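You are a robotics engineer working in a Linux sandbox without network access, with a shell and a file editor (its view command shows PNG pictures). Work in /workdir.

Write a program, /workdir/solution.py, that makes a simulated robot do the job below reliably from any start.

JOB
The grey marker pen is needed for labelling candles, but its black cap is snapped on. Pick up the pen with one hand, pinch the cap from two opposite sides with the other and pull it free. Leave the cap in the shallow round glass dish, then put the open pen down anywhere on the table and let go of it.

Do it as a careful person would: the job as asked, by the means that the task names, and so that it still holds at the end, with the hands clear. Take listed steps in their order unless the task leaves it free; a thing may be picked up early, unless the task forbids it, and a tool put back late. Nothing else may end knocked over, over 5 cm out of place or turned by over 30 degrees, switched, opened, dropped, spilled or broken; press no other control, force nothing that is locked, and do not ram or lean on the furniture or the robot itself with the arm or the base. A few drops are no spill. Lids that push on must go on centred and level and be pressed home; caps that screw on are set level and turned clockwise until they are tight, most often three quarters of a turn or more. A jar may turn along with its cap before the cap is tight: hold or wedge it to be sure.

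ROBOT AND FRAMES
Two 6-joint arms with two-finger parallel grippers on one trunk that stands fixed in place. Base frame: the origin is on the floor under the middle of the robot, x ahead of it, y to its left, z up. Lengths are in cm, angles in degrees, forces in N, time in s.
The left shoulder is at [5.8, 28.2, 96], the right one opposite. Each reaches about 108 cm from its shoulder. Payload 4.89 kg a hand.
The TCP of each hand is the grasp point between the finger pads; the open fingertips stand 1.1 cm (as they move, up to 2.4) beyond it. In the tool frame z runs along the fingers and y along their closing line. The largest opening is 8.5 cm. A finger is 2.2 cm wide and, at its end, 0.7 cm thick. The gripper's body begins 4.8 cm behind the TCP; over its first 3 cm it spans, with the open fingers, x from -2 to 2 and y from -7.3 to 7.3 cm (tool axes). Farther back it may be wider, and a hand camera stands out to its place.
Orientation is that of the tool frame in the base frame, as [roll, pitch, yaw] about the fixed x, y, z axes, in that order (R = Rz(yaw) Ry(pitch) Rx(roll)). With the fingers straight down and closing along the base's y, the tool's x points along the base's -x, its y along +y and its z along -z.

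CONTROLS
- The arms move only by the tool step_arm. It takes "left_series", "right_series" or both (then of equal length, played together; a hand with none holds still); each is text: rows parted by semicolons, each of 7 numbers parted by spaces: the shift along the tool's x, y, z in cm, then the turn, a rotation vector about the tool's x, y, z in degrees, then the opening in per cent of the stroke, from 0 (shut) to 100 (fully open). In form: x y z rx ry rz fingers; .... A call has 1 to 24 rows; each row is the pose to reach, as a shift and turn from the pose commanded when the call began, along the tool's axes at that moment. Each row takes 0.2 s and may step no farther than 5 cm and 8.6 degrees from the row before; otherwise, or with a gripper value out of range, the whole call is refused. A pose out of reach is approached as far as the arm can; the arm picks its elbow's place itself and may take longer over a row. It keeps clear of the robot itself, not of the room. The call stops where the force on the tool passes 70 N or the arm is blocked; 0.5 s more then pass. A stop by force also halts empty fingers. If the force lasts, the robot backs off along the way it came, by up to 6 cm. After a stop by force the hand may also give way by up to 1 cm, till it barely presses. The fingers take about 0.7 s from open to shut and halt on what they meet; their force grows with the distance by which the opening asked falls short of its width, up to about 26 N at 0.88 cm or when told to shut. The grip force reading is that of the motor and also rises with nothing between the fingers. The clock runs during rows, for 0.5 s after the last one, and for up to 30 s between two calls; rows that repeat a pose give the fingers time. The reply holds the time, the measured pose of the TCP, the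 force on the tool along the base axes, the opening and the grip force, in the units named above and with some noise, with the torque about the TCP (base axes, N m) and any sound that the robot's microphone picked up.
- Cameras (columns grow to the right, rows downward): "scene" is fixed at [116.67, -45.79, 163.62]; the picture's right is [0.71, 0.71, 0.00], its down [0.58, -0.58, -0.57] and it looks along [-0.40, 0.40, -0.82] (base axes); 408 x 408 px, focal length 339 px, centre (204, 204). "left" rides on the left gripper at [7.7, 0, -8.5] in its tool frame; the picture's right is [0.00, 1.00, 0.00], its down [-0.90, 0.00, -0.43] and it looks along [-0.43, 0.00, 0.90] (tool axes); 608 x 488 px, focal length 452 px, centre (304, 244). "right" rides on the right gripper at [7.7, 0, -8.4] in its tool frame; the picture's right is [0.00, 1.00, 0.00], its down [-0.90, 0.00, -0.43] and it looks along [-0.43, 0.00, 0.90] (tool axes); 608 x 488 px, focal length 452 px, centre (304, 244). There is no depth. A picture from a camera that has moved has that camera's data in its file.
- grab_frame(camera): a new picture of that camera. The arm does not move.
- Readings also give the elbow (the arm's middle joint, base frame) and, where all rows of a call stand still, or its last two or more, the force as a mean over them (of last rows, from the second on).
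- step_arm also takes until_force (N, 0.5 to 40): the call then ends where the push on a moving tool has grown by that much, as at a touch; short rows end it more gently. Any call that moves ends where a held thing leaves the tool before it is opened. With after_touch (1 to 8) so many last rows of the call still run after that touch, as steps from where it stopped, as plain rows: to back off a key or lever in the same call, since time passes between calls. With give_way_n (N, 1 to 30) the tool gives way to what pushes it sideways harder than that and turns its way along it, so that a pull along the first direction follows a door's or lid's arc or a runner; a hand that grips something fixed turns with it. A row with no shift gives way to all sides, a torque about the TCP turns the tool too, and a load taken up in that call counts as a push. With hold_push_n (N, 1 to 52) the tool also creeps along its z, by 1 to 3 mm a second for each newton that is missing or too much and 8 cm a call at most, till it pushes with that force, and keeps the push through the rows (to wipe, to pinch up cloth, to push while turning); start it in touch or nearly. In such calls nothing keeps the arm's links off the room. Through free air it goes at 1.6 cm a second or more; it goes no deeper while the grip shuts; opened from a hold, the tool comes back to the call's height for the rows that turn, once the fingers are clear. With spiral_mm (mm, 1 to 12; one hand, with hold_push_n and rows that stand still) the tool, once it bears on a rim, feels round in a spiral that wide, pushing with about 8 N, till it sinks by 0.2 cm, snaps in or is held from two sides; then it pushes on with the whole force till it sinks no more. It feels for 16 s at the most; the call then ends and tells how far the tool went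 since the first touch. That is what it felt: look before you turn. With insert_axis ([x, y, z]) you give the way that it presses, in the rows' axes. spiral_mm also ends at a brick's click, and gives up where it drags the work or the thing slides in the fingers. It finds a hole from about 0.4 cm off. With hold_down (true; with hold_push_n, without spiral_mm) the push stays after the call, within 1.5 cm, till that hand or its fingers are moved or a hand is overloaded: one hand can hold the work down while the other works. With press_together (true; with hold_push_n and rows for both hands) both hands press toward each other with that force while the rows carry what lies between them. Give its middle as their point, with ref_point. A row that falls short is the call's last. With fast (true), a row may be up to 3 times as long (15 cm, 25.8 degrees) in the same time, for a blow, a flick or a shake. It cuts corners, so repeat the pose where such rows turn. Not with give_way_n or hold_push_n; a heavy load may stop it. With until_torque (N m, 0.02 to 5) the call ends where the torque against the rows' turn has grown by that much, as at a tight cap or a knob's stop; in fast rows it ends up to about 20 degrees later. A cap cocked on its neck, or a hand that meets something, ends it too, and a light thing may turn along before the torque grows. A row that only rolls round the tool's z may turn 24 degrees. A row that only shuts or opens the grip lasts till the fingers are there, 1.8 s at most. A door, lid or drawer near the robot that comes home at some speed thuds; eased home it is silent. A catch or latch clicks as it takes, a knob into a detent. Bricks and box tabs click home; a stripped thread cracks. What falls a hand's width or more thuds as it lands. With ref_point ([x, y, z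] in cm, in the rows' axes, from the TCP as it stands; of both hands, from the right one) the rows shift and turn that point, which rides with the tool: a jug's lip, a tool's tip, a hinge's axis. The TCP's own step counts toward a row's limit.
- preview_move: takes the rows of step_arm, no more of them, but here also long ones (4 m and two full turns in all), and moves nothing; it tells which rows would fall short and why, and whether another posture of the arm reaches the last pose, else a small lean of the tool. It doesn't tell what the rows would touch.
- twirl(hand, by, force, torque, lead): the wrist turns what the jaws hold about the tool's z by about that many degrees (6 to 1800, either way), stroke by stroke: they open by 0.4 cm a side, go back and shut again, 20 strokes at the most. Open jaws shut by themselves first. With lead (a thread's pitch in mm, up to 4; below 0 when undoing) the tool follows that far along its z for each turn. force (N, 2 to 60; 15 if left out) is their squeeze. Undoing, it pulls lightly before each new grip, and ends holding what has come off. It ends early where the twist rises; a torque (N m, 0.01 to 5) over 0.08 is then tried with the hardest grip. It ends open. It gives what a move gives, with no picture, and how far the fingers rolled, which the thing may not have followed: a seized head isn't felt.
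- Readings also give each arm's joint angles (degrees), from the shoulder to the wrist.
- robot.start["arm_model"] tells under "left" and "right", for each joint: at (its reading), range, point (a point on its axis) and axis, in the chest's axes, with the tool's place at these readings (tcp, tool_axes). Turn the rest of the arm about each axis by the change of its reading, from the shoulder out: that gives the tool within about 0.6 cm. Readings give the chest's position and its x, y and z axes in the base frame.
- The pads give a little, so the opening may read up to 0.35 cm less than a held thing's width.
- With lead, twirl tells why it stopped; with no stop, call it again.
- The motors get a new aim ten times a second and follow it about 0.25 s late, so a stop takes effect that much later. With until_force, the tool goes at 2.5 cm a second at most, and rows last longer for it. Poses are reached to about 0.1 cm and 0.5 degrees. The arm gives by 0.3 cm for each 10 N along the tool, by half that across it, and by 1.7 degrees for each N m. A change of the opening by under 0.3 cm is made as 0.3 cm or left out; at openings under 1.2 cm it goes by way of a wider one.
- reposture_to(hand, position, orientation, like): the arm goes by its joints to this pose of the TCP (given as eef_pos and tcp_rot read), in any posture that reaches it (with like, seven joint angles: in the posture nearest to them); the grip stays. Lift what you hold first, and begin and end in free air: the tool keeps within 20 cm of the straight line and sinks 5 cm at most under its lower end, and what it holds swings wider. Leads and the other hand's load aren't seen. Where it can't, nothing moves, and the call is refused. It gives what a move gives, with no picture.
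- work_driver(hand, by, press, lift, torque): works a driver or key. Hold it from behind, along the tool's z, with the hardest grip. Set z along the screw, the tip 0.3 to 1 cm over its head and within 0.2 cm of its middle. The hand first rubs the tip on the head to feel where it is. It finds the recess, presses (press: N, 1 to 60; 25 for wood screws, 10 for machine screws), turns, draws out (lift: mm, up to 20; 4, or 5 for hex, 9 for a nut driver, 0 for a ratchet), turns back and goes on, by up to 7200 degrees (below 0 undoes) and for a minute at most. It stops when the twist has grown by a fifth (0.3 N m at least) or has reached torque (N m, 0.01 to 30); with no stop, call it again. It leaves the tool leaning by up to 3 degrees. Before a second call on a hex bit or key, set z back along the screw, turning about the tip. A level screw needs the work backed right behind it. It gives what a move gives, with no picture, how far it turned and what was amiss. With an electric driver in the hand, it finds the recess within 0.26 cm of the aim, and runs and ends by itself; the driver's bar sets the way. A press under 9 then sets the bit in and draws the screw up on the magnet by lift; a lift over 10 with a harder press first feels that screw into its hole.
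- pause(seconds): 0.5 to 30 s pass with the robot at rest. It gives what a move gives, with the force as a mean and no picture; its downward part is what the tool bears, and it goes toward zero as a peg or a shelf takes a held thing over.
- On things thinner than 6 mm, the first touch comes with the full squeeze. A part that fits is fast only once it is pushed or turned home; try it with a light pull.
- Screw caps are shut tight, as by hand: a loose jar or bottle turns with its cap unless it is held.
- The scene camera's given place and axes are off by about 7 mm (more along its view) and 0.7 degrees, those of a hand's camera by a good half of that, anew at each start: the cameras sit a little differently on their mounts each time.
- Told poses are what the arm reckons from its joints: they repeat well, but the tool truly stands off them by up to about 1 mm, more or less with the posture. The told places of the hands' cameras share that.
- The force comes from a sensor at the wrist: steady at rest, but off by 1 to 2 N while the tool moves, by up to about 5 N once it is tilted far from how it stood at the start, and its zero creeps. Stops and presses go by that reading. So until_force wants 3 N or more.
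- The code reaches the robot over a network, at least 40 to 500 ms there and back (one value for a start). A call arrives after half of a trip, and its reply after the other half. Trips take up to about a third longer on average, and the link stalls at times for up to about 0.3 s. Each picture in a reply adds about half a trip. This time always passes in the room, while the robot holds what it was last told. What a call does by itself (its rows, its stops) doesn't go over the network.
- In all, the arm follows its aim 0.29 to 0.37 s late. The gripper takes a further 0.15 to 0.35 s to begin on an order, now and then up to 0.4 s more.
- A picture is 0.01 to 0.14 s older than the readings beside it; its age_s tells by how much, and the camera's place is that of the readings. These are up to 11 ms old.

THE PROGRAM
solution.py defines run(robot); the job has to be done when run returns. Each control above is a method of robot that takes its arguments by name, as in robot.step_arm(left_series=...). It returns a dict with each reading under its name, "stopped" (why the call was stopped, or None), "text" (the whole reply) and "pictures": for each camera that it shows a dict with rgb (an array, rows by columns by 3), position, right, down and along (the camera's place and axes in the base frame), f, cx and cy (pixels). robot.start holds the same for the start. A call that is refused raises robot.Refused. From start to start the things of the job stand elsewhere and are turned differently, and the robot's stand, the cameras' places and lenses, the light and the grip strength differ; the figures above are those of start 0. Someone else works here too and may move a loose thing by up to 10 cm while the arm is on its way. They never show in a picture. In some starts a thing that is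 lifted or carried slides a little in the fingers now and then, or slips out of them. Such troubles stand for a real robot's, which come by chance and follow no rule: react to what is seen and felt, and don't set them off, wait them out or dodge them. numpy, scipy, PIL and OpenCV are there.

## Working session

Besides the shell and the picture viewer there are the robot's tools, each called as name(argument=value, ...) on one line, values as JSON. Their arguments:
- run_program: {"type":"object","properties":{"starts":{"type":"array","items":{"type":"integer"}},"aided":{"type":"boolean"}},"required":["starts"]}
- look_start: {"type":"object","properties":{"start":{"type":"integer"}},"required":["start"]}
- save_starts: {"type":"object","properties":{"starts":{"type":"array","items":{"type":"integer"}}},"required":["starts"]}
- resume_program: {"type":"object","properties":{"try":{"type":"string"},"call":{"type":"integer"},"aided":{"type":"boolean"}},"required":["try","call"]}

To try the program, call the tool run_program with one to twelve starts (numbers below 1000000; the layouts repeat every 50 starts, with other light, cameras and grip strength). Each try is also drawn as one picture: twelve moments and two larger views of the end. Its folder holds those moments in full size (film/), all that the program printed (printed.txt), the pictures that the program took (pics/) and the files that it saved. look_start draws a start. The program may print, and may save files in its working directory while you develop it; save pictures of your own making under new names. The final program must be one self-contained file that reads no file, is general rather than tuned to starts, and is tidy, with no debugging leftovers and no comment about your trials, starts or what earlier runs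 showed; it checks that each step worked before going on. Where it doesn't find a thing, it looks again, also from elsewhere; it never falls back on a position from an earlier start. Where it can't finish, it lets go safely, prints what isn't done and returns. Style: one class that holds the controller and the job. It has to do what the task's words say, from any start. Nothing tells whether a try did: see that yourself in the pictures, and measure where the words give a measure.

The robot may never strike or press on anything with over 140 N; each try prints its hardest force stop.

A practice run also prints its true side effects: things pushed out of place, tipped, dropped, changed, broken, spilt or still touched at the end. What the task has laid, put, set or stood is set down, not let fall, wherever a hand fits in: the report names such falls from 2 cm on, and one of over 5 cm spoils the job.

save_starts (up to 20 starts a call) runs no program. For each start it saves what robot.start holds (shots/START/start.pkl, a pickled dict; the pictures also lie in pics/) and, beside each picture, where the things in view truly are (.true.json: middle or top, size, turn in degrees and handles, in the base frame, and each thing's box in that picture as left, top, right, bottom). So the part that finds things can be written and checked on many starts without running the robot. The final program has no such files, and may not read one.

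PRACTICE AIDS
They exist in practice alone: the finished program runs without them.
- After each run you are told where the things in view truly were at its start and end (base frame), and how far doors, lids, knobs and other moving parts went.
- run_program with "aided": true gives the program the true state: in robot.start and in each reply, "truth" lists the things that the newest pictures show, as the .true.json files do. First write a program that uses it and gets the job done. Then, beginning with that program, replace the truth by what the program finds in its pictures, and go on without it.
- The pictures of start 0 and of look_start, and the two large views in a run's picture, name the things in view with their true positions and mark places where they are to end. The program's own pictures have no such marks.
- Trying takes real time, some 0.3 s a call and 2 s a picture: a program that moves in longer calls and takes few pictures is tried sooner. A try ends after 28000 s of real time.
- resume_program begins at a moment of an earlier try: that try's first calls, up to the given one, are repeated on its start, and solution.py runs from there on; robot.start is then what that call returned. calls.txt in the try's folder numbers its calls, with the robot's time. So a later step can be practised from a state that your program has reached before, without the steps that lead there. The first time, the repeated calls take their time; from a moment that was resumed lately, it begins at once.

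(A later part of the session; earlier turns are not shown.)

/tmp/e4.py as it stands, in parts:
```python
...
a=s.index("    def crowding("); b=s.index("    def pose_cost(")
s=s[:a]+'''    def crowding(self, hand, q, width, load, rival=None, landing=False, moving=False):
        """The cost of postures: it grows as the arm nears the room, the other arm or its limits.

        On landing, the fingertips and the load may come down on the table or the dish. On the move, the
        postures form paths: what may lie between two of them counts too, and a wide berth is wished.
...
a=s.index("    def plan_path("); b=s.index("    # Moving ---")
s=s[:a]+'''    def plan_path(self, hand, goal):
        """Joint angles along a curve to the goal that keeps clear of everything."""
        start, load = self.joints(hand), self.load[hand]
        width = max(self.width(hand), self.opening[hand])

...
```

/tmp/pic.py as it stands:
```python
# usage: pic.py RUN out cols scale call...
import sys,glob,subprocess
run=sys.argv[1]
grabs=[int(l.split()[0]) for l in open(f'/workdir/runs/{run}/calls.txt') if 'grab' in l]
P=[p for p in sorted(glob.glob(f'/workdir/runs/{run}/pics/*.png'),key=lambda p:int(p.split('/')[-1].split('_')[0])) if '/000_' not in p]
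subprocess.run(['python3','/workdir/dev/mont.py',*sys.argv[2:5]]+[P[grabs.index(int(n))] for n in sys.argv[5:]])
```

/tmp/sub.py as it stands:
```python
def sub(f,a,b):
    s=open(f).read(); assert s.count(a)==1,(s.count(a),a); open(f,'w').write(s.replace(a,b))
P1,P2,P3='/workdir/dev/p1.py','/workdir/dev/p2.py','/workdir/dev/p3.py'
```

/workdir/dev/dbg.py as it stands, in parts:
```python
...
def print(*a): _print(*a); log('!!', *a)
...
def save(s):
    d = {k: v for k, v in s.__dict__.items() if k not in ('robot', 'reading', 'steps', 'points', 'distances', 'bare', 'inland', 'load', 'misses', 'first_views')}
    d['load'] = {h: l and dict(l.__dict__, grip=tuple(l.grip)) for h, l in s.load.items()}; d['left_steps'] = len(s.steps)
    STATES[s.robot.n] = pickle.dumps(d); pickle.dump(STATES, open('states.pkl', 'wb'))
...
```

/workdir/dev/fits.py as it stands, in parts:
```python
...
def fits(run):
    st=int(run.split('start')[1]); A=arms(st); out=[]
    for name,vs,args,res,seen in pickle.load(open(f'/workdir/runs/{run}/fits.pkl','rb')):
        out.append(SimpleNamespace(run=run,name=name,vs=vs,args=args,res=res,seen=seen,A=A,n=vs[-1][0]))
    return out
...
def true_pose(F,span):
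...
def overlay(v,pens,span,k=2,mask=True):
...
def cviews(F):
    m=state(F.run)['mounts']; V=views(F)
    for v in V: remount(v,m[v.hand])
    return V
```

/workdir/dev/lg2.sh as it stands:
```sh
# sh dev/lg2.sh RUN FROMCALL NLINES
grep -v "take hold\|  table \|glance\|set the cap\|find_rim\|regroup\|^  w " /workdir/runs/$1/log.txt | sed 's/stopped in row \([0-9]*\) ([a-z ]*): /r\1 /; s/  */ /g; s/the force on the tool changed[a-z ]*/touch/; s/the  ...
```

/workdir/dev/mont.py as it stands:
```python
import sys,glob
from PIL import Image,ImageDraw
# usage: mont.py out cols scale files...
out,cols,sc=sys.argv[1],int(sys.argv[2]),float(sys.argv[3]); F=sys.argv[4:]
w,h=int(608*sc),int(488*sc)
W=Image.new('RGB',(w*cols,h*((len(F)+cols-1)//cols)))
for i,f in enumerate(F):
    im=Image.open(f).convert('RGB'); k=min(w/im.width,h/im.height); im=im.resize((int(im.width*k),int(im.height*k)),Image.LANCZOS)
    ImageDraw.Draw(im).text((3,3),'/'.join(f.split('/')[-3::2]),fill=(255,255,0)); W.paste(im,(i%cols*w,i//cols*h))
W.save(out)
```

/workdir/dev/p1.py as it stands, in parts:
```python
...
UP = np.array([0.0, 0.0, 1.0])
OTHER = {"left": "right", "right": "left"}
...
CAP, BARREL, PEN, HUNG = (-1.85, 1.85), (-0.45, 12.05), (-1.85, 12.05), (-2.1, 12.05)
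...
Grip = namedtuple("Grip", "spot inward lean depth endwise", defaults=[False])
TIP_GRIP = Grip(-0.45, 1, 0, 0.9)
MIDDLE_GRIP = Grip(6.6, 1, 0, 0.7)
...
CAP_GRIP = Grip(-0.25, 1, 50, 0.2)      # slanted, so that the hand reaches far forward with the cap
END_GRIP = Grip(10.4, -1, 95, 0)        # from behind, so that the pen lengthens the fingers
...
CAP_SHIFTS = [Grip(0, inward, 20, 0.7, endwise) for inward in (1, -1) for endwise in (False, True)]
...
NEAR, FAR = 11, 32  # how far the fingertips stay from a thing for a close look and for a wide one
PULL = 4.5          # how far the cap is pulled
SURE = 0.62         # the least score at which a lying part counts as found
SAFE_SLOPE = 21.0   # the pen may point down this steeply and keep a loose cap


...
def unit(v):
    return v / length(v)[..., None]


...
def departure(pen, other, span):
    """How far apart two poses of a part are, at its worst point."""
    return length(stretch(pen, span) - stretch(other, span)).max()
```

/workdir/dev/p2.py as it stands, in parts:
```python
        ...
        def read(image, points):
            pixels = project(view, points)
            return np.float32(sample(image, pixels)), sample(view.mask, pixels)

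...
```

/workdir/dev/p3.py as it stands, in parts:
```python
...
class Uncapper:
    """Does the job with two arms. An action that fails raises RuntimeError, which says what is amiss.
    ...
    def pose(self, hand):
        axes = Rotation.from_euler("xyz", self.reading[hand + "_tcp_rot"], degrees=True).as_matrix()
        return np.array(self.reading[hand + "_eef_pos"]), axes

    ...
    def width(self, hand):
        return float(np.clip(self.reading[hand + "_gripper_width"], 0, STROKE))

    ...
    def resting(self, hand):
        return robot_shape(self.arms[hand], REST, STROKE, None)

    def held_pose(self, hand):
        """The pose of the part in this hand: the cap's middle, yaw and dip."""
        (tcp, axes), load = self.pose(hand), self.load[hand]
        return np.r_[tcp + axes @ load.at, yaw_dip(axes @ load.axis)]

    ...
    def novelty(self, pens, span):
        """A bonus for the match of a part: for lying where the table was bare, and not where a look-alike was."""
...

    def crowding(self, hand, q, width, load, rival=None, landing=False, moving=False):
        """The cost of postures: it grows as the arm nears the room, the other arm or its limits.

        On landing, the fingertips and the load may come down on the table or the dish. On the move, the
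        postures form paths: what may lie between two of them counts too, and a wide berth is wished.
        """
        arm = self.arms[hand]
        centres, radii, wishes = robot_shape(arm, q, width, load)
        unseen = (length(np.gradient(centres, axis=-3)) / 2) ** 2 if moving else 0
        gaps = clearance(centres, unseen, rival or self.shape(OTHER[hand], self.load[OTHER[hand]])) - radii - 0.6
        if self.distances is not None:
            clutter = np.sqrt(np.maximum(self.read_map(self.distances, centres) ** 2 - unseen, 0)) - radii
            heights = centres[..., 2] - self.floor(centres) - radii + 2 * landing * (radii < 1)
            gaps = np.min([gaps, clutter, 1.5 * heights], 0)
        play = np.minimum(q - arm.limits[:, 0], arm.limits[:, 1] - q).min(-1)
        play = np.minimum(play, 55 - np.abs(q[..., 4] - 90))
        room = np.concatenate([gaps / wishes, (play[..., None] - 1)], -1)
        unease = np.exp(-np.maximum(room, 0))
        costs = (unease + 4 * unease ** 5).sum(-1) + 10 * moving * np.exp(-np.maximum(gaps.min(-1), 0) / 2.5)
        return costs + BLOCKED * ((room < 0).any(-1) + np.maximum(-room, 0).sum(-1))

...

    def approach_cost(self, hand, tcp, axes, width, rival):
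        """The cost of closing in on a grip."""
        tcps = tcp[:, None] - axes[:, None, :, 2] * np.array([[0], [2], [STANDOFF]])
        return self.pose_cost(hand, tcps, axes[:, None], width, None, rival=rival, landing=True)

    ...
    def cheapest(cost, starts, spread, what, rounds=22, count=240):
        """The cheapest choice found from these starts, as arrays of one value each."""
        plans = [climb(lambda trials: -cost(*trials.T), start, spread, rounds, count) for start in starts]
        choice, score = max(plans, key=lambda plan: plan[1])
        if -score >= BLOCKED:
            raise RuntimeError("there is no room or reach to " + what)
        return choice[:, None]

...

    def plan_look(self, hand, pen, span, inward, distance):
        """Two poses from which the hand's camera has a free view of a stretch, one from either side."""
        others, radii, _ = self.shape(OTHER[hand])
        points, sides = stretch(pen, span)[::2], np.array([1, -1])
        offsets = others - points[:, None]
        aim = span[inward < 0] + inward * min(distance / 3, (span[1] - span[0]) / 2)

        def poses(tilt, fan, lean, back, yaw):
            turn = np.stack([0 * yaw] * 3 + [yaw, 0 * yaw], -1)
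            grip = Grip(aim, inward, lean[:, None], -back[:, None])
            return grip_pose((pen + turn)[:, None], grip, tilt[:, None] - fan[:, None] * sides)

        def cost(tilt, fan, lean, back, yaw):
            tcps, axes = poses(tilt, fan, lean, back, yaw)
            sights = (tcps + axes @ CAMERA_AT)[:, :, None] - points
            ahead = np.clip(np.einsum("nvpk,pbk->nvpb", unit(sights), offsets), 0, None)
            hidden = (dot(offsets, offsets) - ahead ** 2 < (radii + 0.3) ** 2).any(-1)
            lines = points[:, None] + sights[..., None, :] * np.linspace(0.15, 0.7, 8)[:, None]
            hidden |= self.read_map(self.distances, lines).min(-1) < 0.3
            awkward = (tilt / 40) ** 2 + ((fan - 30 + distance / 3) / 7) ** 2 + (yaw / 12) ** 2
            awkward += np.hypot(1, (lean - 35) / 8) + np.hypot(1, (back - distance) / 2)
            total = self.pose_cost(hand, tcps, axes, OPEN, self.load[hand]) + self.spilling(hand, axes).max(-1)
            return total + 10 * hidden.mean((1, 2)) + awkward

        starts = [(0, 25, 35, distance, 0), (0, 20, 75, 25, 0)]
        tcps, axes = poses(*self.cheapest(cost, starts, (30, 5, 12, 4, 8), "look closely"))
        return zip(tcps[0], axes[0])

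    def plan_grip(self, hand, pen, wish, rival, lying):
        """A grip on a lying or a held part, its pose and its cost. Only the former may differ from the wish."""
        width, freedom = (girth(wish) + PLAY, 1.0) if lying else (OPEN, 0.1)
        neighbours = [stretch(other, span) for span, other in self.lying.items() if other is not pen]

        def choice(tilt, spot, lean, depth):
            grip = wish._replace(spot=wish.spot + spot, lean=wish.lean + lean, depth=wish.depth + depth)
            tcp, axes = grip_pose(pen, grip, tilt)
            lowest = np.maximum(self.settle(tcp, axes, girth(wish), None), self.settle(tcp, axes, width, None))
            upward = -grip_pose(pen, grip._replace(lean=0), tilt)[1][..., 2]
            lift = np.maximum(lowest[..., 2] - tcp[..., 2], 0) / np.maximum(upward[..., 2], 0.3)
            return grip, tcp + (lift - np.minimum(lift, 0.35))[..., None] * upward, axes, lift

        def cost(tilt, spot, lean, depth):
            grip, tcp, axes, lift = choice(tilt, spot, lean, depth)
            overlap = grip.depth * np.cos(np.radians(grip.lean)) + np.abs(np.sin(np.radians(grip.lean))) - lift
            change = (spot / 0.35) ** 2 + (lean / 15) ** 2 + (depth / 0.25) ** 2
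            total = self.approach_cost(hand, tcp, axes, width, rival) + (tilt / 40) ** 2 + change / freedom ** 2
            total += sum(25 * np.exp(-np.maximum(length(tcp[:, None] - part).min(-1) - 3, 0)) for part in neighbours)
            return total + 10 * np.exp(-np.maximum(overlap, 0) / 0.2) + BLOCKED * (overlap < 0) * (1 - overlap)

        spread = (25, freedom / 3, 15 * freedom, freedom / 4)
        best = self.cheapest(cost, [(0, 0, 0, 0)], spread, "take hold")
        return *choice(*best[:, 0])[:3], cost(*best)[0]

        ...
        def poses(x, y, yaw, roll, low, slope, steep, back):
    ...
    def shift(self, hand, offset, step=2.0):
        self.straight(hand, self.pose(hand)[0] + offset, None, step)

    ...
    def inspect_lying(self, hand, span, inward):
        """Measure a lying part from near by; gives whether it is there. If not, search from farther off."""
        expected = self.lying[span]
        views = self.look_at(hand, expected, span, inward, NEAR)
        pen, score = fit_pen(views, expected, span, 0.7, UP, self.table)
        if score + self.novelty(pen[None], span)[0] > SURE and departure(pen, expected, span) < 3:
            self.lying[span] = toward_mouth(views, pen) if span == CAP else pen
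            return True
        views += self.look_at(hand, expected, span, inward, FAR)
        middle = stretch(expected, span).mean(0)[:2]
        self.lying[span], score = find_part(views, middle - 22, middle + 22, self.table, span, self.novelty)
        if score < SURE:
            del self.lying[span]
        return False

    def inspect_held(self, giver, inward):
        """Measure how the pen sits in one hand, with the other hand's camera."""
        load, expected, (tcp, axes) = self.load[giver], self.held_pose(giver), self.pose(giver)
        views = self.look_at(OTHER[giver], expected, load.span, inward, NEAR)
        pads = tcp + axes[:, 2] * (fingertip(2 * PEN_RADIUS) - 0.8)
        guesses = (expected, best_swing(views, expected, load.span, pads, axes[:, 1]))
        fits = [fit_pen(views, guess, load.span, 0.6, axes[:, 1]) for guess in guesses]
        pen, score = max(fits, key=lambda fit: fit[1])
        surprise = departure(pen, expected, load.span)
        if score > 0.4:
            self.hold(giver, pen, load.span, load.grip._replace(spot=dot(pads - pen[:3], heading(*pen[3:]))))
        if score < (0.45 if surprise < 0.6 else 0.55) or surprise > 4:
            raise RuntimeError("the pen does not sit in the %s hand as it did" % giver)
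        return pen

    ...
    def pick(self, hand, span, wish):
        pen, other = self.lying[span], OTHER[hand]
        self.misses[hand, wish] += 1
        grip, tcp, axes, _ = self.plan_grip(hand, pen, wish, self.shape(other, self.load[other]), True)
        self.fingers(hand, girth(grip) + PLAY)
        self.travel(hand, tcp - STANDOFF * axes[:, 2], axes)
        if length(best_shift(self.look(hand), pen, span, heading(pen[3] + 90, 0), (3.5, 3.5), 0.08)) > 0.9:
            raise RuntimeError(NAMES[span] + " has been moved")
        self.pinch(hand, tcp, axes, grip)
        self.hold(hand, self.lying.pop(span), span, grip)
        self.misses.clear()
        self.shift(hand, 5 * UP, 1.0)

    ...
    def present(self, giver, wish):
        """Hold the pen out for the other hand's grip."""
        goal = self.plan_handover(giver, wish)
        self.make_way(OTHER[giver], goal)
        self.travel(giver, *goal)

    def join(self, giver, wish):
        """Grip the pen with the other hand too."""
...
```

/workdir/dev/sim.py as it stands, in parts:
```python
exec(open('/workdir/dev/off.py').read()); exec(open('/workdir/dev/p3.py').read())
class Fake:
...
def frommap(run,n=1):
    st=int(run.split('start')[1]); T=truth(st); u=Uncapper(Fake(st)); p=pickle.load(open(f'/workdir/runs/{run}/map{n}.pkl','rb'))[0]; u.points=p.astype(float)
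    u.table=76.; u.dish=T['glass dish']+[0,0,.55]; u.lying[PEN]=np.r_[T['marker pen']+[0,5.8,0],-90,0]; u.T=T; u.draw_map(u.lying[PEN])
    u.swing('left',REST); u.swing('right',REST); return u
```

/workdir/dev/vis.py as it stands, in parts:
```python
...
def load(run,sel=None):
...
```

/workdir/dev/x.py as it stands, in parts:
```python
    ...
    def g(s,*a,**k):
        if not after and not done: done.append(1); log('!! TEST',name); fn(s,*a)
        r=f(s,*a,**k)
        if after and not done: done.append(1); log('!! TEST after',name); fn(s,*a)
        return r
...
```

```bash
cd /workdir; CAP=1 sh dev/lg2.sh 051_start9 150 14; grep -n "take hold" runs/051_start9/log.txt | sed -n 4,40p | cut -d: -f2 | sed 's/  */ /g; s/plan take hold//' | tr '\n' ';'; grep "grab" runs/051_start9/calls.txt | awk '$1>150 && $1<215 {printf $1" "}'; grep "grab" runs/051_start9/calls.txt | awk '$1>398 && $1<410 {printf $1" "}'
```

```text
[150 t=328] inspect_lying right the cap 1
 truth 153 marker pen [106.3 11.5 81. ] 3.0 115
 fit_pen [100.27 -3.49 76.47 156.53 -0. ] -0.18 | cap al -4.72 ac 4.16 yaw -114 dip -0
 find_part [ 97.69 2.18 76.47 -90.28 0. ] 0.79 | cap al 0.02 ac 0.16 yaw -1 dip 0
 plan pass the pen [ 90.93 -23.44 82.67 124.32 -16.2 -141.59 -6.95] cost 11.1
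 truth 165 marker pen [ 87.6 -18.7 84.2] -13.0 108
 fit_pen [ 90.73 -23.42 82.34 123.11 -18.26] 0.59 | pen al -0.16 ac 0.05 yaw -134 dip -0
 fit_pen [ 92.07 -25.4 81.49 123.17 -18.53] 0.45 | pen al -2.70 ac 0.07 yaw -134 dip -1
 plan make way [ -8.53 52.31 87.44 185.65 56.38 24.61] cost 1.6
[168 t=384] inspect_lying right the cap 1
 truth 172 marker pen [94.1 24.2 81. ] 11.0 126
 fit_pen [ 97.7 2.18 76.47 -88.22 -0. ] 0.77 | cap al 0.02 ac 0.17 yaw 1 dip -0
[174 t=400] pick right the cap 0
[177 t=409] pinch right -0.6893684988488651
  [-0.79 0. -0.18 -0. ] cost 0.9;  [-15.96 0.19 -24.67 -0.04] cost 10.3;  [-16.51 0.14 -54.16 -0.12] cost 25.1;  [55.45 0.26 -5.98 -0.22] cost 298.8;  [ 55.09 1.21 -36.67 0.14] cost 304.1;  [ 55.09 0.94 -10. 0.08] cost 292.5;  [-7.54 -0.73 25.32 -1.21] cost 48.1;  [-55.08 -0.1 -5.42 0.01] cost 288.6;  [ 9.03 -0.78 -62.21 -1.2 ] cost 63.5;  [ 53.74 0.99 -25.2 -0.05] cost 287.1;  [-7.5 -0.73 25.43 -1.21] cost 48.3;  [-49.47 1.27 2.71 -0.25] cost 249.7;  [-27.07 0.54 -67.27 -1.29] cost 243.3;  [-8.93 -0.69 22.15 -1.19] cost 45.8;  [55.23 0.17 -6.64 -0.02] cost 294.1;  [ 55.2 0.01 -38.09 -0. ] cost 300.5;  [49.25 2.37 0.8 0.36] cost 280.2;  [-8.98 -0.69 22.04 -1.19] cost 46.2;  [-50.24 1.27 0.85 -0.23] cost 255.1;  [ 9.23 -0.68 -61.15 -1.18] cost 60.7;  [55.2 -0.32 -9.79 -0.03] cost 295.0;  [-8.94 -0.69 22.12 -1.19] cost 46.5;  [-50.16 1.28 1.01 -0.24] cost 254.9;  [ 9.19 -0.68 -61.23 -1.18] cost 61.1;  [11.22 1.05 34.92 -2.04] cost 109.8;!! Setback;  [55.44 -0.73 13.56 -0.09] cost 424.5;  [ 55.71 0.66 -38.8 0.07] cost 501.8;  [55.6 0.28 -6.85 0.03] cost 496.6;  [-14.62 -0.83 20.25 -1.7 ] cost 199.1;  [-55.55 0.64 -6.15 -0.08] cost 446.2;  [ 4.61 -1.46 -65.82 -1.63] cost 104.4;  [55.74 0.33 -9.32 0.03] cost 492.7;  [14.85 0.77 32.01 -0.46] cost 424.6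;  [-47.97 2.22 -42.22 0.65] cost 285.5;  [ -8.62 0.99 -66.59 -2.04] cost 246.4;  [-15.23 -0. 0.1 0. ] cost 1.2;153 155 158 160 165 167 172 174 177 188 190 195 197 203 205 209 211 402 404 407 409 
```

```bash
cd /workdir; python3 /tmp/pic.py 051_start9 /tmp/m.png 3 0.8 172 174 177 195 402 407
```

```text
(no output)
```

View /tmp/m.png

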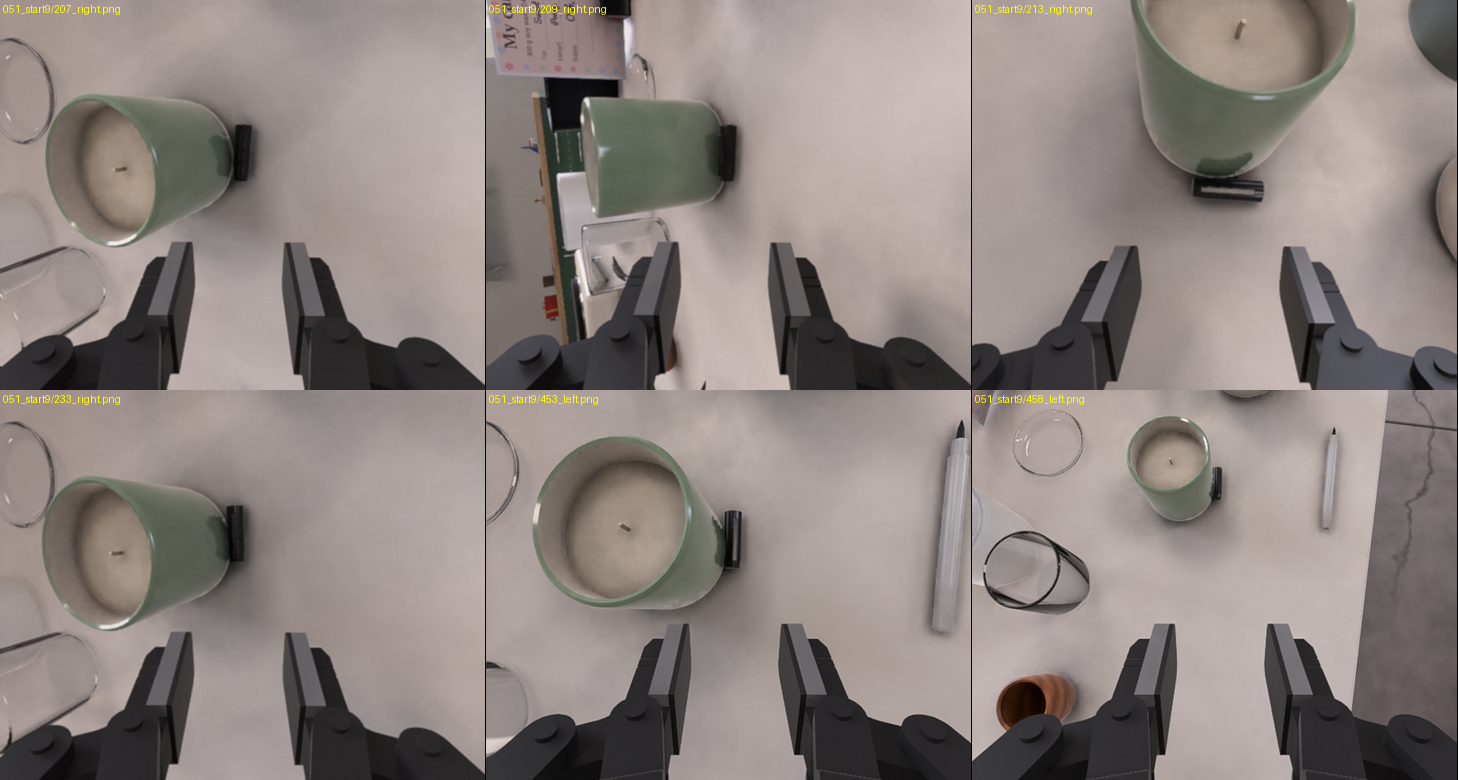

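```bash
cd /workdir; cat > /tmp/e12.py <<'EOF'
exec(open('/tmp/sub.py').read())
sub(P3,'''rival=None, landing=False, moving=False):''','''rival=None, landing=False, moving=False, brush=0.0):''')
sub(P3,'''        postures form paths: what may lie between two of them counts too, and a wide berth is wished.
''','''        postures form paths: what may lie between two of them counts too, and a wide berth is wished.
        The fingertips may `brush` that far into the mapped clutter, whose feet the map draws too wide.
''')
sub(P3,'''gaps = np.min([gaps, clutter, 1.5 * heights], 0)''','''gaps = np.min([gaps, clutter + brush * (radii < 0.5), 1.5 * heights], 0)''')
sub(P3,'''    def approach_cost(self, hand, tcp, axes, width, rival):''','''    def approach_cost(self, hand, tcp, axes, width, rival, brush=0.0):''')
sub(P3,'''width, None, rival=rival, landing=True)''','''width, None, rival=rival, landing=True, brush=brush)''')
sub(P3,'''        neighbours = [''','''        brush = 0.9 * (wish in CAP_SHIFTS)
        neighbours = [''')
sub(P3,'''            total = self.approach_cost(hand, tcp, axes, width, rival) + (tilt / 40) ** 2 + change / freedom ** 2
''','''            total = self.approach_cost(hand, tcp, axes, width, rival, brush) + (tilt / 40) ** 2 + change / freedom ** 2
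''')
sub(P3,'''        self.shift(hand, 5 * UP, 1.0)''','''        self.shift(hand, 5 * unit(UP - axes[:, 2]), 1.0)''')
EOF
python3 /tmp/e12.py; cat > /tmp/t40.py <<'EOF'
exec(open('dev/sim.py').read())
def atstate(run,n):
    u=frommap(run); d=pickle.loads(pickle.load(open(f'/workdir/runs/{run}/states.pkl','rb'))[n]); d.pop('left_steps')
    d['load']={h:l and SimpleNamespace(**dict(l,grip=Grip(*l['grip']))) for h,l in d['load'].items()}; u.__dict__.update(d); u.untouched=False; return u
EOF
cat > /tmp/t41.py <<'EOF'
exec(open('/tmp/t40.py').read())
u=atstate('051_start9',174); cap=u.lying[CAP].copy()
for dx in (0,0.3):
  pen=cap+[dx,0,0,0,0]
  for h in OTHER:
    for w in CAP_SHIFTS:
        try: g,t,a,c=u.plan_grip(h,pen,w,u.resting(OTHER[h]),True); print(dx,h,w.inward,w.endwise,'spot %.2f lean %.0f depth %.2f'%g[:1]+g[2:4] if 0 else np.round([g.spot,g.lean,g.depth],2),t,a[:,2],'%.1f'%c)
        except RuntimeError as e: pass
EOF
python3 /tmp/t41.py
```

```text
0 left 1 True [-0.09 32.11  0.63] [96.81  2.37 78.1 ] [ 0.53 -0.05 -0.84] 34.0
0 left -1 True [ -0.11 -27.31   0.57] [96.91  2.4  78.13] [ 0.46 -0.06 -0.89] 44.0
0 right 1 True [-0.09 34.    0.62] [96.76  2.35 78.07] [ 0.56 -0.04 -0.83] 34.5
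0 right -1 True [ -0.09 -29.47   0.58] [96.85  2.35 78.08] [ 0.49 -0.04 -0.87] 45.1
0.3 left 1 True [-0.12 37.39  0.58] [96.95  2.42 78.09] [ 0.61 -0.05 -0.79] 35.5
0.3 left -1 True [ -0.1  -27.53   0.32] [97.09  2.3  78.21] [ 0.46 -0.01 -0.89] 47.0
0.3 right 1 True [-0.11 38.5   0.58] [96.93  2.4  78.07] [ 0.62 -0.05 -0.78] 35.9
0.3 right -1 True [ -0.11 -29.51   0.33] [97.03  2.3  78.18] [ 0.49 -0.   -0.87] 47.8
```

```bash
cd /workdir; cat > /tmp/t42.py <<'EOF'
exec(open('/tmp/t40.py').read()); import inspect,textwrap
src=open('/workdir/dev/p3.py').read(); a=src.index('    def plan_look'); b=src.index('    def plan_grip'); body=textwrap.dedent(src[a:b])
ch=Uncapper.cheapest
def variant(w,extra=''):
    t=body.replace('return total + 10 * hidden.mean((1, 2)) + awkward','INFO[:]=[hidden[0].astype(int),tilt[0],fan[0],lean[0],back[0],yaw[0],total[0]]; return total + %s + awkward'%w)
    if extra: t=t.replace('starts = [(0, 25, 35, distance, 0), (0, 20, 75, 25, 0)]',extra)
    t=t.replace('tcps, axes = poses(*self.cheapest(cost, starts, (30, 5, 12, 4, 8), "look closely"))','best=self.cheapest(cost, starts, (30, 5, 12, 4, 8), "look closely"); cost(*best); tcps, axes = poses(*best)')
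    exec(t,globals()); return plan_look
INFO=[]
for run,n,giver in (('051_start9',346,'right'),('049_start6',365,'left'),('051_start0',292,'left'),('051_start2',318,'right')):
    u=atstate(run,n); u.reading[giver+'_gripper_width']=1.0; u.opening[giver]=0; u.present(giver,END_GRIP); pen=u.held_pose(giver); print(run,pen,u.load[giver].grip.inward, u.pose(giver)[1][:,2])
    for w,e in (('10 * hidden.mean((1, 2))',''),('25 * hidden.mean((1, 2))',''),('6 * hidden.mean((1, 2)) + 10 * hidden[..., [0, -1]].mean((1, 2)) + 5 * hidden[..., 0].all(1)','')):
        list(variant(w,e)(u,OTHER[giver],pen,BARREL,-1,NEAR)); print('   ',''.join(map(str,INFO[0][0])),''.join(map(str,INFO[0][1])),np.round(INFO[1:],1))
EOF
python3 /tmp/t42.py
```

```text
051_start9 [ 94.48  -2.49  86.22 133.71 -17.  ] 1 [ 0.21  0.6  -0.78]
    00011000 00000000 [13.  27.7 60.5 11.3 -7.4  0.9]
    00011000 00000000 [13.1 27.7 60.4 11.2 -7.4  0.9]
    00011000 00011000 [-34.9  21.6  37.9  11.    1.6   1.2]
049_start6 [  99.18   17.23   85.94 -143.17  -17.  ] -1 [ 0.18 -0.58 -0.79]
    11000000 00011000 [-8.3 26.5 51.4 11.2  5.7  0.9]
    00000000 00011000 [-12.8  28.3  60.6  11.1   8.2   0.8]
    00000000 00011000 [-12.9  28.3  60.5  11.1   8.3   0.8]
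051_start0 [  92.15   33.25   85.82 -151.18  -17.  ] 1 [-0.15 -0.67 -0.73]
    00011000 00010000 [45.1 25.1 44.4 11.2 -0.3  1.1]
    00011000 00010000 [45.1 25.1 44.4 11.2 -0.3  1.1]
    00011000 00010000 [45.1 25.1 44.4 11.2 -0.3  1.1]
051_start2 [ 88.88  18.9   86.4  143.87 -17.  ] -1 [ 0.18  0.67 -0.72]
    00001000 00011000 [-28.7  25.3  33.1  10.9  -3.3   0.8]
    00001000 00001000 [-33.6  24.2  24.5  10.6   1.6   1. ]
    00001000 00011000 [-28.6  25.3  33.1  10.9  -3.3   0.8]
```

```bash
cd /workdir; cat > /tmp/t43.py <<'EOF'
exec(open('dev/fits.py').read())
ims=[]
for run,n in (('051_start9',353),('051_start9',525),('049_start6',372)):
    Fs=[F for F in fits(run) if F.name=='fit_pen' and F.n==n]; V=cviews(Fs[0]); tp=true_pose(Fs[0],BARREL)
    print(run,n,'start',Fs[0].args[0],'fits',[(F.res[0],round(F.res[1],2)) for F in Fs],'true',tp)
    for v in V: ims.append(cv2.resize(overlay(v,[(Fs[0].res[0],(0,0,255)),(Fs[1].res[0],(0,255,255)),(Fs[0].args[0],(0,255,0))],BARREL,1),None,fx=.85,fy=.85))
cv2.imwrite('/tmp/m.png',np.vstack([np.hstack(ims[0::2]),np.hstack(ims[1::2])]))
EOF
python3 /tmp/t43.py
```

```text
051_start9 353 start [ 92.46  -3.01  85.99 127.02 -16.66] fits [(array([ 92.3 ,  -3.53,  87.29, 125.32, -10.71]), np.float64(0.54)), (array([ 92.28,  -3.53,  87.32, 125.3 , -10.74]), np.float64(0.54))] true [ 92.21  -3.03  86.1  125.32 -17.  ]
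051_start9 525 start [ 92.25  -2.88  86.03 127.39 -17.03] fits [(array([ 92.56,  -2.37,  85.65, 131.05, -19.51]), np.float64(0.46)), (array([ 92.24,  -3.27,  87.59, 126.97,  -9.88]), np.float64(0.5))] true [ 92.34  -2.58  86.1  131.05 -17.  ]
049_start6 372 start [  99.21   17.19   85.99 -143.25  -17.07] fits [(array([  99.5 ,   17.18,   86.03, -143.73,  -16.36]), np.float64(0.54)), (array([  99.45,   17.14,   86.11, -143.39,  -16.79]), np.float64(0.51))] true [  99.27   17.18   85.9  -143.73  -17.  ]
```

View /tmp/m.png

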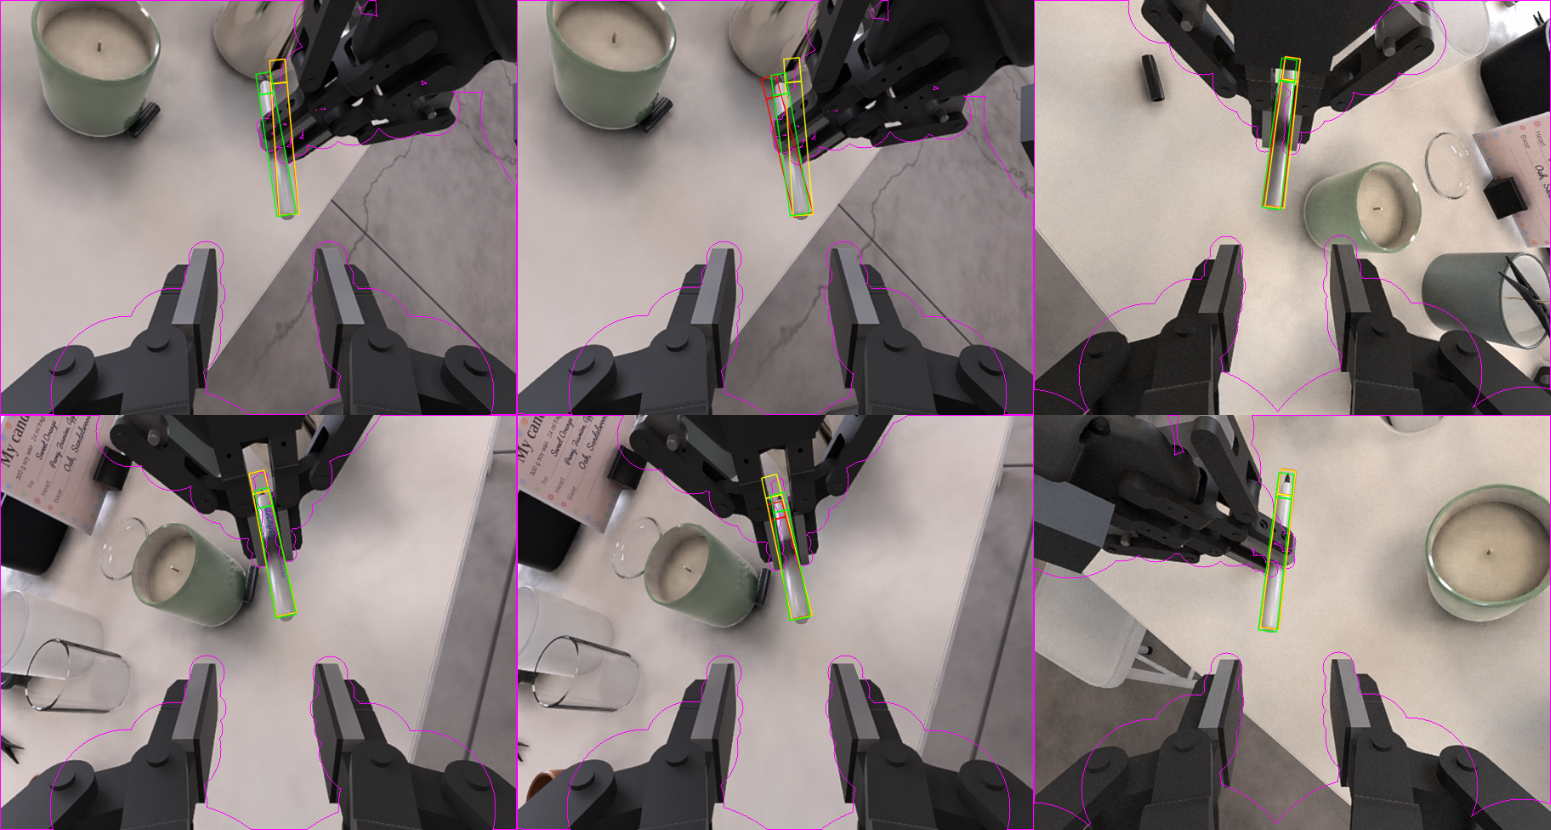

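```bash
cd /workdir; python3 - <<'EOF'
exec(open('/tmp/sub.py').read())
sub(P3,'''np.clip(np.einsum("nvpk,pbk->nvpb", unit(sights), offsets), 0, None)''','''np.einsum("nvpk,pbk->nvpb", unit(sights), offsets)''')
EOF
cat >> /tmp/t42.py <<'EOF'
for run,n,giver,wish in (('051_start6',110,'right',TIP_GRIP),('051_start6',125,'left',END_GRIP),('051_start6',167,'right',MIDDLE_GRIP),('049_start24',110,'left',CAP_GRIP)):
    S=pickle.load(open(f'/workdir/runs/{run}/states.pkl','rb')); n=min(k for k in S if k>=n-2 and pickle.loads(S[k])['load'][giver] and not pickle.loads(S[k])['load'][OTHER[giver]])
    u=atstate(run,n); u.reading[giver+'_gripper_width']=1.0; u.opening[giver]=0; u.present(giver,wish); pen=u.held_pose(giver); print(run,n,pen,u.load[giver].grip, u.pose(giver)[1][:,2])
    for w,e in (('10 * hidden.mean((1, 2))',''),('25 * hidden.mean((1, 2))','')):
        list(variant(w,e)(u,OTHER[giver],pen,u.load[giver].span,wish.inward,NEAR)); print('   ',''.join(map(str,INFO[0][0])),''.join(map(str,INFO[0][1])),np.round(INFO[1:],1))
EOF
python3 /tmp/t42.py | cut -c1-130
```

```text
051_start9 [ 94.48  -2.49  86.22 133.71 -17.  ] 1 [ 0.21  0.6  -0.78]
    00011000 00011000 [-34.9  21.6  37.9  11.    1.7   1.2]
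    00011000 00000000 [13.1 27.7 60.4 11.2 -7.4  0.9]
    00011000 00011000 [-34.9  21.6  38.   11.    1.6   1.2]
049_start6 [  99.18   17.23   85.94 -143.17  -17.  ] -1 [ 0.18 -0.58 -0.79]
    11000000 00011000 [-8.3 26.5 51.4 11.2  5.6  0.9]
    00000000 00011000 [-18.5  26.3  55.5  10.9  14.3   0.8]
    00000000 00011100 [-12.8  28.3  60.5  11.2   8.2   0.8]
051_start0 [  92.15   33.25   85.82 -151.18  -17.  ] 1 [-0.15 -0.67 -0.73]
    00011000 00011000 [44.8 24.9 44.5 11.2 -0.1  1.1]
    00011000 00011000 [44.8 24.9 44.5 11.2 -0.1  1.1]
    00011000 00011000 [44.8 24.9 44.5 11.2 -0.1  1.1]
051_start2 [ 88.88  18.9   86.4  143.87 -17.  ] -1 [ 0.18  0.67 -0.72]
    00001000 00011000 [-28.7  25.3  33.1  10.9  -3.3   0.8]
    00001000 00001000 [-33.6  24.2  24.5  10.6   1.6   1. ]
    00001000 00011000 [-28.7  25.3  33.1  10.9  -3.3   0.8]
051_start6 110 [ 90.7   25.94  79.34 -72.42  -9.46] Grip(spot=np.float64(10.7190247724527), inward=-1, lean=np.float64(6.866444826
    00000011 00000001 [18.2 25.6 34.2 11.2  0.5  0.7]
    00000011 00000001 [18.2 25.6 34.2 11.2  0.5  0.7]
051_start6 125 [  98.26   19.1    86.14 -151.27  -17.  ] Grip(spot=-0.45, inward=1, lean=0, depth=0.9, endwise=False) [ 0.16 -0.72
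    00000000 11000000 [-21.4  26.6  46.6  11.    7.9   0.9]
    00000000 11000000 [-21.4  26.7  46.6  11.    7.9   0.9]
051_start6 167 [  95.84   24.69   85.45 -129.57  -17.  ] Grip(spot=10.4, inward=-1, lean=95, depth=0, endwise=False) [ 0.59  0.77 
    00000001 00000001 [39.  23.9  3.2 10.7  6.9  0.6]
    00000000 00000001 [43.7 21.6  1.6 10.8  5.8  0.5]
049_start24 111 [87.74 11.02 78.92 44.93  0.06] Grip(spot=np.float64(10.706550014419834), inward=-1, lean=np.float64(-3.7947248009
    00000001 00000001 [-22.4  23.1  49.4  11.8   5.8   1.1]
    00000001 00000001 [-22.4  23.2  49.4  11.8   5.8   1.1]
```

```bash
cd /workdir; python3 - <<'EOF'
exec(open('/tmp/sub.py').read())
sub(P3,'''(radii + 0.3) ** 2''','''(radii + 0.8) ** 2''')
s=open('/tmp/t42.py').read()
s=s.replace(",('6 * hidden.mean((1, 2)) + 10 * hidden[..., [0, -1]].mean((1, 2)) + 5 * hidden[..., 0].all(1)','')","").replace('25 * hidden','18 * hidden')
open('/tmp/t42.py','w').write(s)
EOF
python3 /tmp/t42.py | cut -c1-100
```

```text
051_start9 [ 94.48  -2.49  86.22 133.71 -17.  ] 1 [ 0.21  0.6  -0.78]
    00011100 11111000 [-15.6  25.5  43.   12.4  -6.2   1.4]
    00011100 11111000 [-17.5  25.3  42.   12.5  -5.3   1.4]
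049_start6 [  99.22   17.19   85.98 -143.57  -17.  ] -1 [ 0.24 -0.64 -0.73]
    11111000 00011100 [-7.2 25.7 43.3 11.2  2.6  1.1]
    11111000 00011100 [-7.2 25.7 43.3 11.2  2.6  1.1]
051_start0 [  92.1    33.33   85.76 -151.12  -17.  ] 1 [-0.16 -0.66 -0.74]
    00011000 00011100 [54.2 22.6 42.6 10.6 -3.2  1. ]
    00011000 00011000 [45.1 18.3 44.4 11.   6.4  1.2]
051_start2 [ 88.92  18.84  86.39 143.84 -16.99] -1 [ 0.17  0.66 -0.73]
    00011100 00011000 [-32.5  24.1  27.6  10.9  -1.2   0.9]
    00011100 00011000 [-33.2  24.5  27.7  10.7  -0.2   0.9]
051_start6 110 [ 90.71  25.94  79.34 -72.41  -9.47] Grip(spot=np.float64(10.7190247724527), inward=-
    00000011 00000011 [17.9 25.5 34.3 11.2  0.4  0.7]
    00000011 00000011 [17.9 25.5 34.3 11.2  0.4  0.7]
051_start6 125 [  96.65   24.19   85.95 -129.86  -17.  ] Grip(spot=-0.45, inward=1, lean=0, depth=0.
    11000000 11000000 [-27.6  25.3  44.9  11.1  -1.6   1. ]
    11000000 11000000 [-27.6  25.3  44.9  11.2  -1.5   1. ]
051_start6 167 [  95.72   24.68   85.44 -129.41  -17.  ] Grip(spot=10.4, inward=-1, lean=95, depth=0
    00000011 00000011 [38.9 23.9  3.3 10.7  6.9  0.6]
    00000011 00000011 [38.9 23.9  3.3 10.7  6.9  0.6]
049_start24 111 [87.74 11.02 78.92 44.92  0.07] Grip(spot=np.float64(10.706550014419834), inward=-1,
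    00011111 00000011 [-12.9  24.7  36.7  11.5   3.3   1.4]
    00000011 00000011 [15.  21.  29.2 13.2  1.2  1.5]
```

```bash
cd /workdir; python3 - <<'EOF'
exec(open('/tmp/sub.py').read())
sub(P3,'''return total + 10 * hidden.mean((1, 2)) + awkward''','''return total + 18 * hidden.mean((1, 2)) + awkward''')
sub(P3,'''starts = [(0, 25, 35, distance, 0), (0, 20, 75, 25, 0)]''','''starts = [(-35, 25, 35, distance, 0), (35, 25, 35, distance, 0), (0, 20, 75, 25, 0)]''')
sub(P3,'''        pen, score = max(fits, key=lambda fit: fit[1])
        surprise''','''        pen, score = max(fits, key=lambda fit: fit[1] - 0.06 * np.tanh(departure(fit[0], expected, load.span)))
        surprise''')
EOF
CAP=1 sh dev/lg2.sh 051_start9 399 8; for r in 0 2; do echo; CAP=1 sh dev/lg2.sh 051_start$r 135 60 | grep -E "fit_pen|find_part|inspect_l|survey|cap \[|Setb|>>" | head -14 | cut -c1-120; done
```

```text
[399 t=948] inspect_lying left the cap 1
 truth 402 marker pen [85.4 -1.3 76.5] 3.0 90
 fit_pen [ 98.05 1.65 76.47 -79.4 -0.02] 0.50 | cap al -0.04 ac 0.14 yaw 2 dip -0
 find_part [102.52 -0.99 89.91 160.25 0.14] 0.58 | cap al -5.16 ac 13.33 yaw -119 dip 0
[409 t=972] survey the cap
[409 t=972] unload
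 find_part [ 98.04 1.58 76.47 -81.62 -0. ] 0.72 
 plan tip the cap into the dish [118.93 0.43 -33.72 22.92 2.82 30.4 40.5 1.56] cost 21.1

[148 t=307] inspect_lying left the cap 1
 fit_pen [ 100.53 37.86 76.46 -149.03 -0.01] -0.13 | cap al -19.79 ac 9.41 yaw 159 dip -0
 find_part [100.85 49.24 88.38 167.7 -18.64] 0.51 | cap al -1.75 ac 34.23 yaw 116 dip -19
[158 t=326] survey the cap
 fit_pen [ 91.78 31.13 85.65 -124.46 -17.53] 0.73 | pen al -0.11 ac 0.13 yaw -131 dip -1
 fit_pen [ 91.78 31.13 85.65 -124.41 -17.49] 0.73 | pen al -0.11 ac 0.13 yaw -131 dip -0
 >> 178 left r7 touch[] [87.54, 24.43, 78.45] F [0.1, 0.0, 1.4] w 1.05 2.73
 find_part [ 88.2 19.72 76.46 -126.57 -0. ] 0.88 
[279 t=528] inspect_lying left the open pen 1
 fit_pen [ 90.79 30.11 76.46 -120.6 0. ] 0.70 | pen al -0.07 ac 0.12 yaw -180 dip 0
 >> 289 left r10 touch[] [87.49, 25.09, 78.8] F [-1.0, -0.3, 3.8] w 2.45 8.53
 fit_pen [ 94.94 17.92 86.15 -142.95 -17.37] 0.56 | pen al -0.28 ac 0.07 yaw -167 dip -1
 fit_pen [ 95.13 18.37 85.21 -143.22 -17.09] 0.48 | pen al -0.96 ac 0.79 yaw -167 dip -1
 fit_pen [ 87.81 31.54 85.01 -125.82 -14.62] 0.67 | pen al -0.10 ac 0.03 yaw 131 dip -1

 >> 139 right None ['heard: pop'] [86.51, -3.22, 86.34] F [0.8, 0.2, -0.5] w 1.04 1.04
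!! Setback: the cap has slipped from the right hand.
 truth 149 marker cap [71.2 4.2 76.5] -1.0 90
 fit_pen [ 82.92 14.78 83.19 137.6 -15.59] 0.65 | pen al -0.25 ac 0.03 yaw -73 dip -1
 fit_pen [ 82.92 14.77 83.2 137.57 -15.54] 0.65 | pen al -0.25 ac 0.03 yaw -73 dip -1
[152 t=288] inspect_lying right the cap 1
 fit_pen [ 86.1 -0.58 76.48 138.01 -0.01] -0.17 | cap al -14.27 ac 6.41 yaw -131 dip -0
 find_part [102.76 -13.68 85.47 176.52 -32.05] 0.64 | cap al -22.86 ac 29.55 yaw -92 dip -32
 fit_pen [ 82.22 1.63 86.46 128.95 -11.22] 0.71 | pen al -0.21 ac 0.04 yaw -45 dip -0
 fit_pen [ 82.21 1.62 86.48 128.84 -11.08] 0.71 | pen al -0.19 ac 0.04 yaw -45 dip -0
[170 t=343] inspect_lying right the cap -1
 fit_pen [100.58 -14.34 86.76 103.41 -0.01] 0.57 | cap al -24.85 ac 26.36 yaw -166 dip -0
 find_part [ 87.03 -10.81 87.94 -170.42 -0. ] 0.44 | cap al -13.11 ac 20.86 yaw -79 dip -0
[182 t=372] survey the cap
```

```bash
cd /workdir; python3 - <<'EOF'
exec(open('/tmp/sub.py').read())
sub(P3,'''        if score + self.novelty(pen[None], span)[0] > SURE and departure(pen, expected, span) < 3:
''','''        surprise = departure(pen, expected, span)
        if score + self.novelty(pen[None], span)[0] > (LIKELY if surprise < 0.6 else SURE) and surprise < 3:
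''')
sub(P3,'''(0.45 if surprise < 0.6 else 0.55)''','''(LIKELY if surprise < 0.6 else 0.55)''')
sub(P1,'''SURE = 0.62         # the least score at which a lying part counts as found
''','''SURE = 0.62         # the least score at which a lying part counts as found
LIKELY = 0.45       # the score that will do for a part that shows just where it was expected
''')
EOF
for r in 051_start6 044_start6 048_start9 044_start1 044_start2 044_start0 044_start8 051_start4 048_start3 049_start7; do echo $r $(grep "plan tip" runs/$r/log.txt | tail -1 | sed 's/plan tip the cap into the dish//') $(grep "truth.*dish" runs/$r/log.txt | tail -1 | cut -d'[' -f2 | cut -d']' -f1) '|' $(grep "truth.*marker cap" runs/$r/log.txt | tail -1 | cut -d'[' -f2); done; grep grab runs/051_start6/calls.txt | awk '$1>153 && $1<168 {printf $1" "}'; ls runs/051_start6/film
```

```text
051_start6 [119.28 -1.93 8.62 10.84 5.06 32.72 40.92 1.51] cost 33.0 120.5 -2.2 76.7 | 117.3 -2.1 77.7] -1.0 118
044_start6 [119.25 -2.11 8.19 10.57 5.16 33.41 41.09 1.48] cost 34.7 120.5 -2.2 76.7 | 117.7 -1.1 77.5] 56.0 112
048_start9 [118.86 -0.04 13.68 -7.67 6.49 32.68 40.74 1.41] cost 24.4 119. -0.2 76.7 | 117.5 2.1 77.5] -127.0 109
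044_start1 [118.3 -1.47 10.26 -46.44 7.11 34.75 42.94 0.77] cost 35.4 117.8 -1.2 76.7 | 116.2 -1.8 77. ] 104.0 90
044_start2 [108.04 -3.62 -4.19 -18.13 3.6 32.26 44. 0.01] cost 11.1 106.1 -3.2 76.7 | 105.5 -3.6 77. ] 91.0 90
044_start0 [117.92 -16.88 15.69 3.86 3.87 29.03 43.06 0.44] cost 6.9 117. -17.2 76.7 | 115.5 -17.9 76.9] -70.0 90
044_start8 [123.14 -24.92 21.27 0.92 3.96 29.23 43.47 0.23] cost 6.9 122.1 -25. 76.7 | 120.9 -25.7 77.1] 22.0 90
051_start4 [122.81 -15.71 16.2 -16.17 1.56 25.29 40.1 1.31] cost 10.6 122.3 -15.7 76.7 | 120.8 -16.3 76.9] -80.0 90
048_start3 [117.74 -20.56 20.85 1.82 4.43 29.78 43.86 0.1 ] cost 7.0 116.9 -21.1 76.7 | 115.9 -22.3 76.9] 117.0 90
049_start7 [110.56 -1.18 -47.75 -4.63 2.4 27.13 44.05 0.03] cost 9.0 110. -0.9 76.7 | 109.1 0.4 77. ] 41.0 90
155 161 163 165 167 00_0s.png
01_17s.png
02_40s.png
03_58s.png
04_74s.png
05_98s.png
06_143s.png
07_184s.png
08_216s.png
09_257s.png
10_328s.png
11_363s.png
```

```bash
cd /workdir; python3 /tmp/pic.py 051_start6 /tmp/m.png 3 0.85 155 161 163 165 167; python3 - <<'EOF'
from PIL import Image
a=Image.open('/tmp/m.png'); b=Image.open('/workdir/runs/051_start6/film/08_216s.png').convert('RGB'); print(b.size); b.thumbnail((516,414)); a.paste(b,(1032,414)); a.save('/tmp/m.png')
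EOF
```

```text
(640, 400)
```

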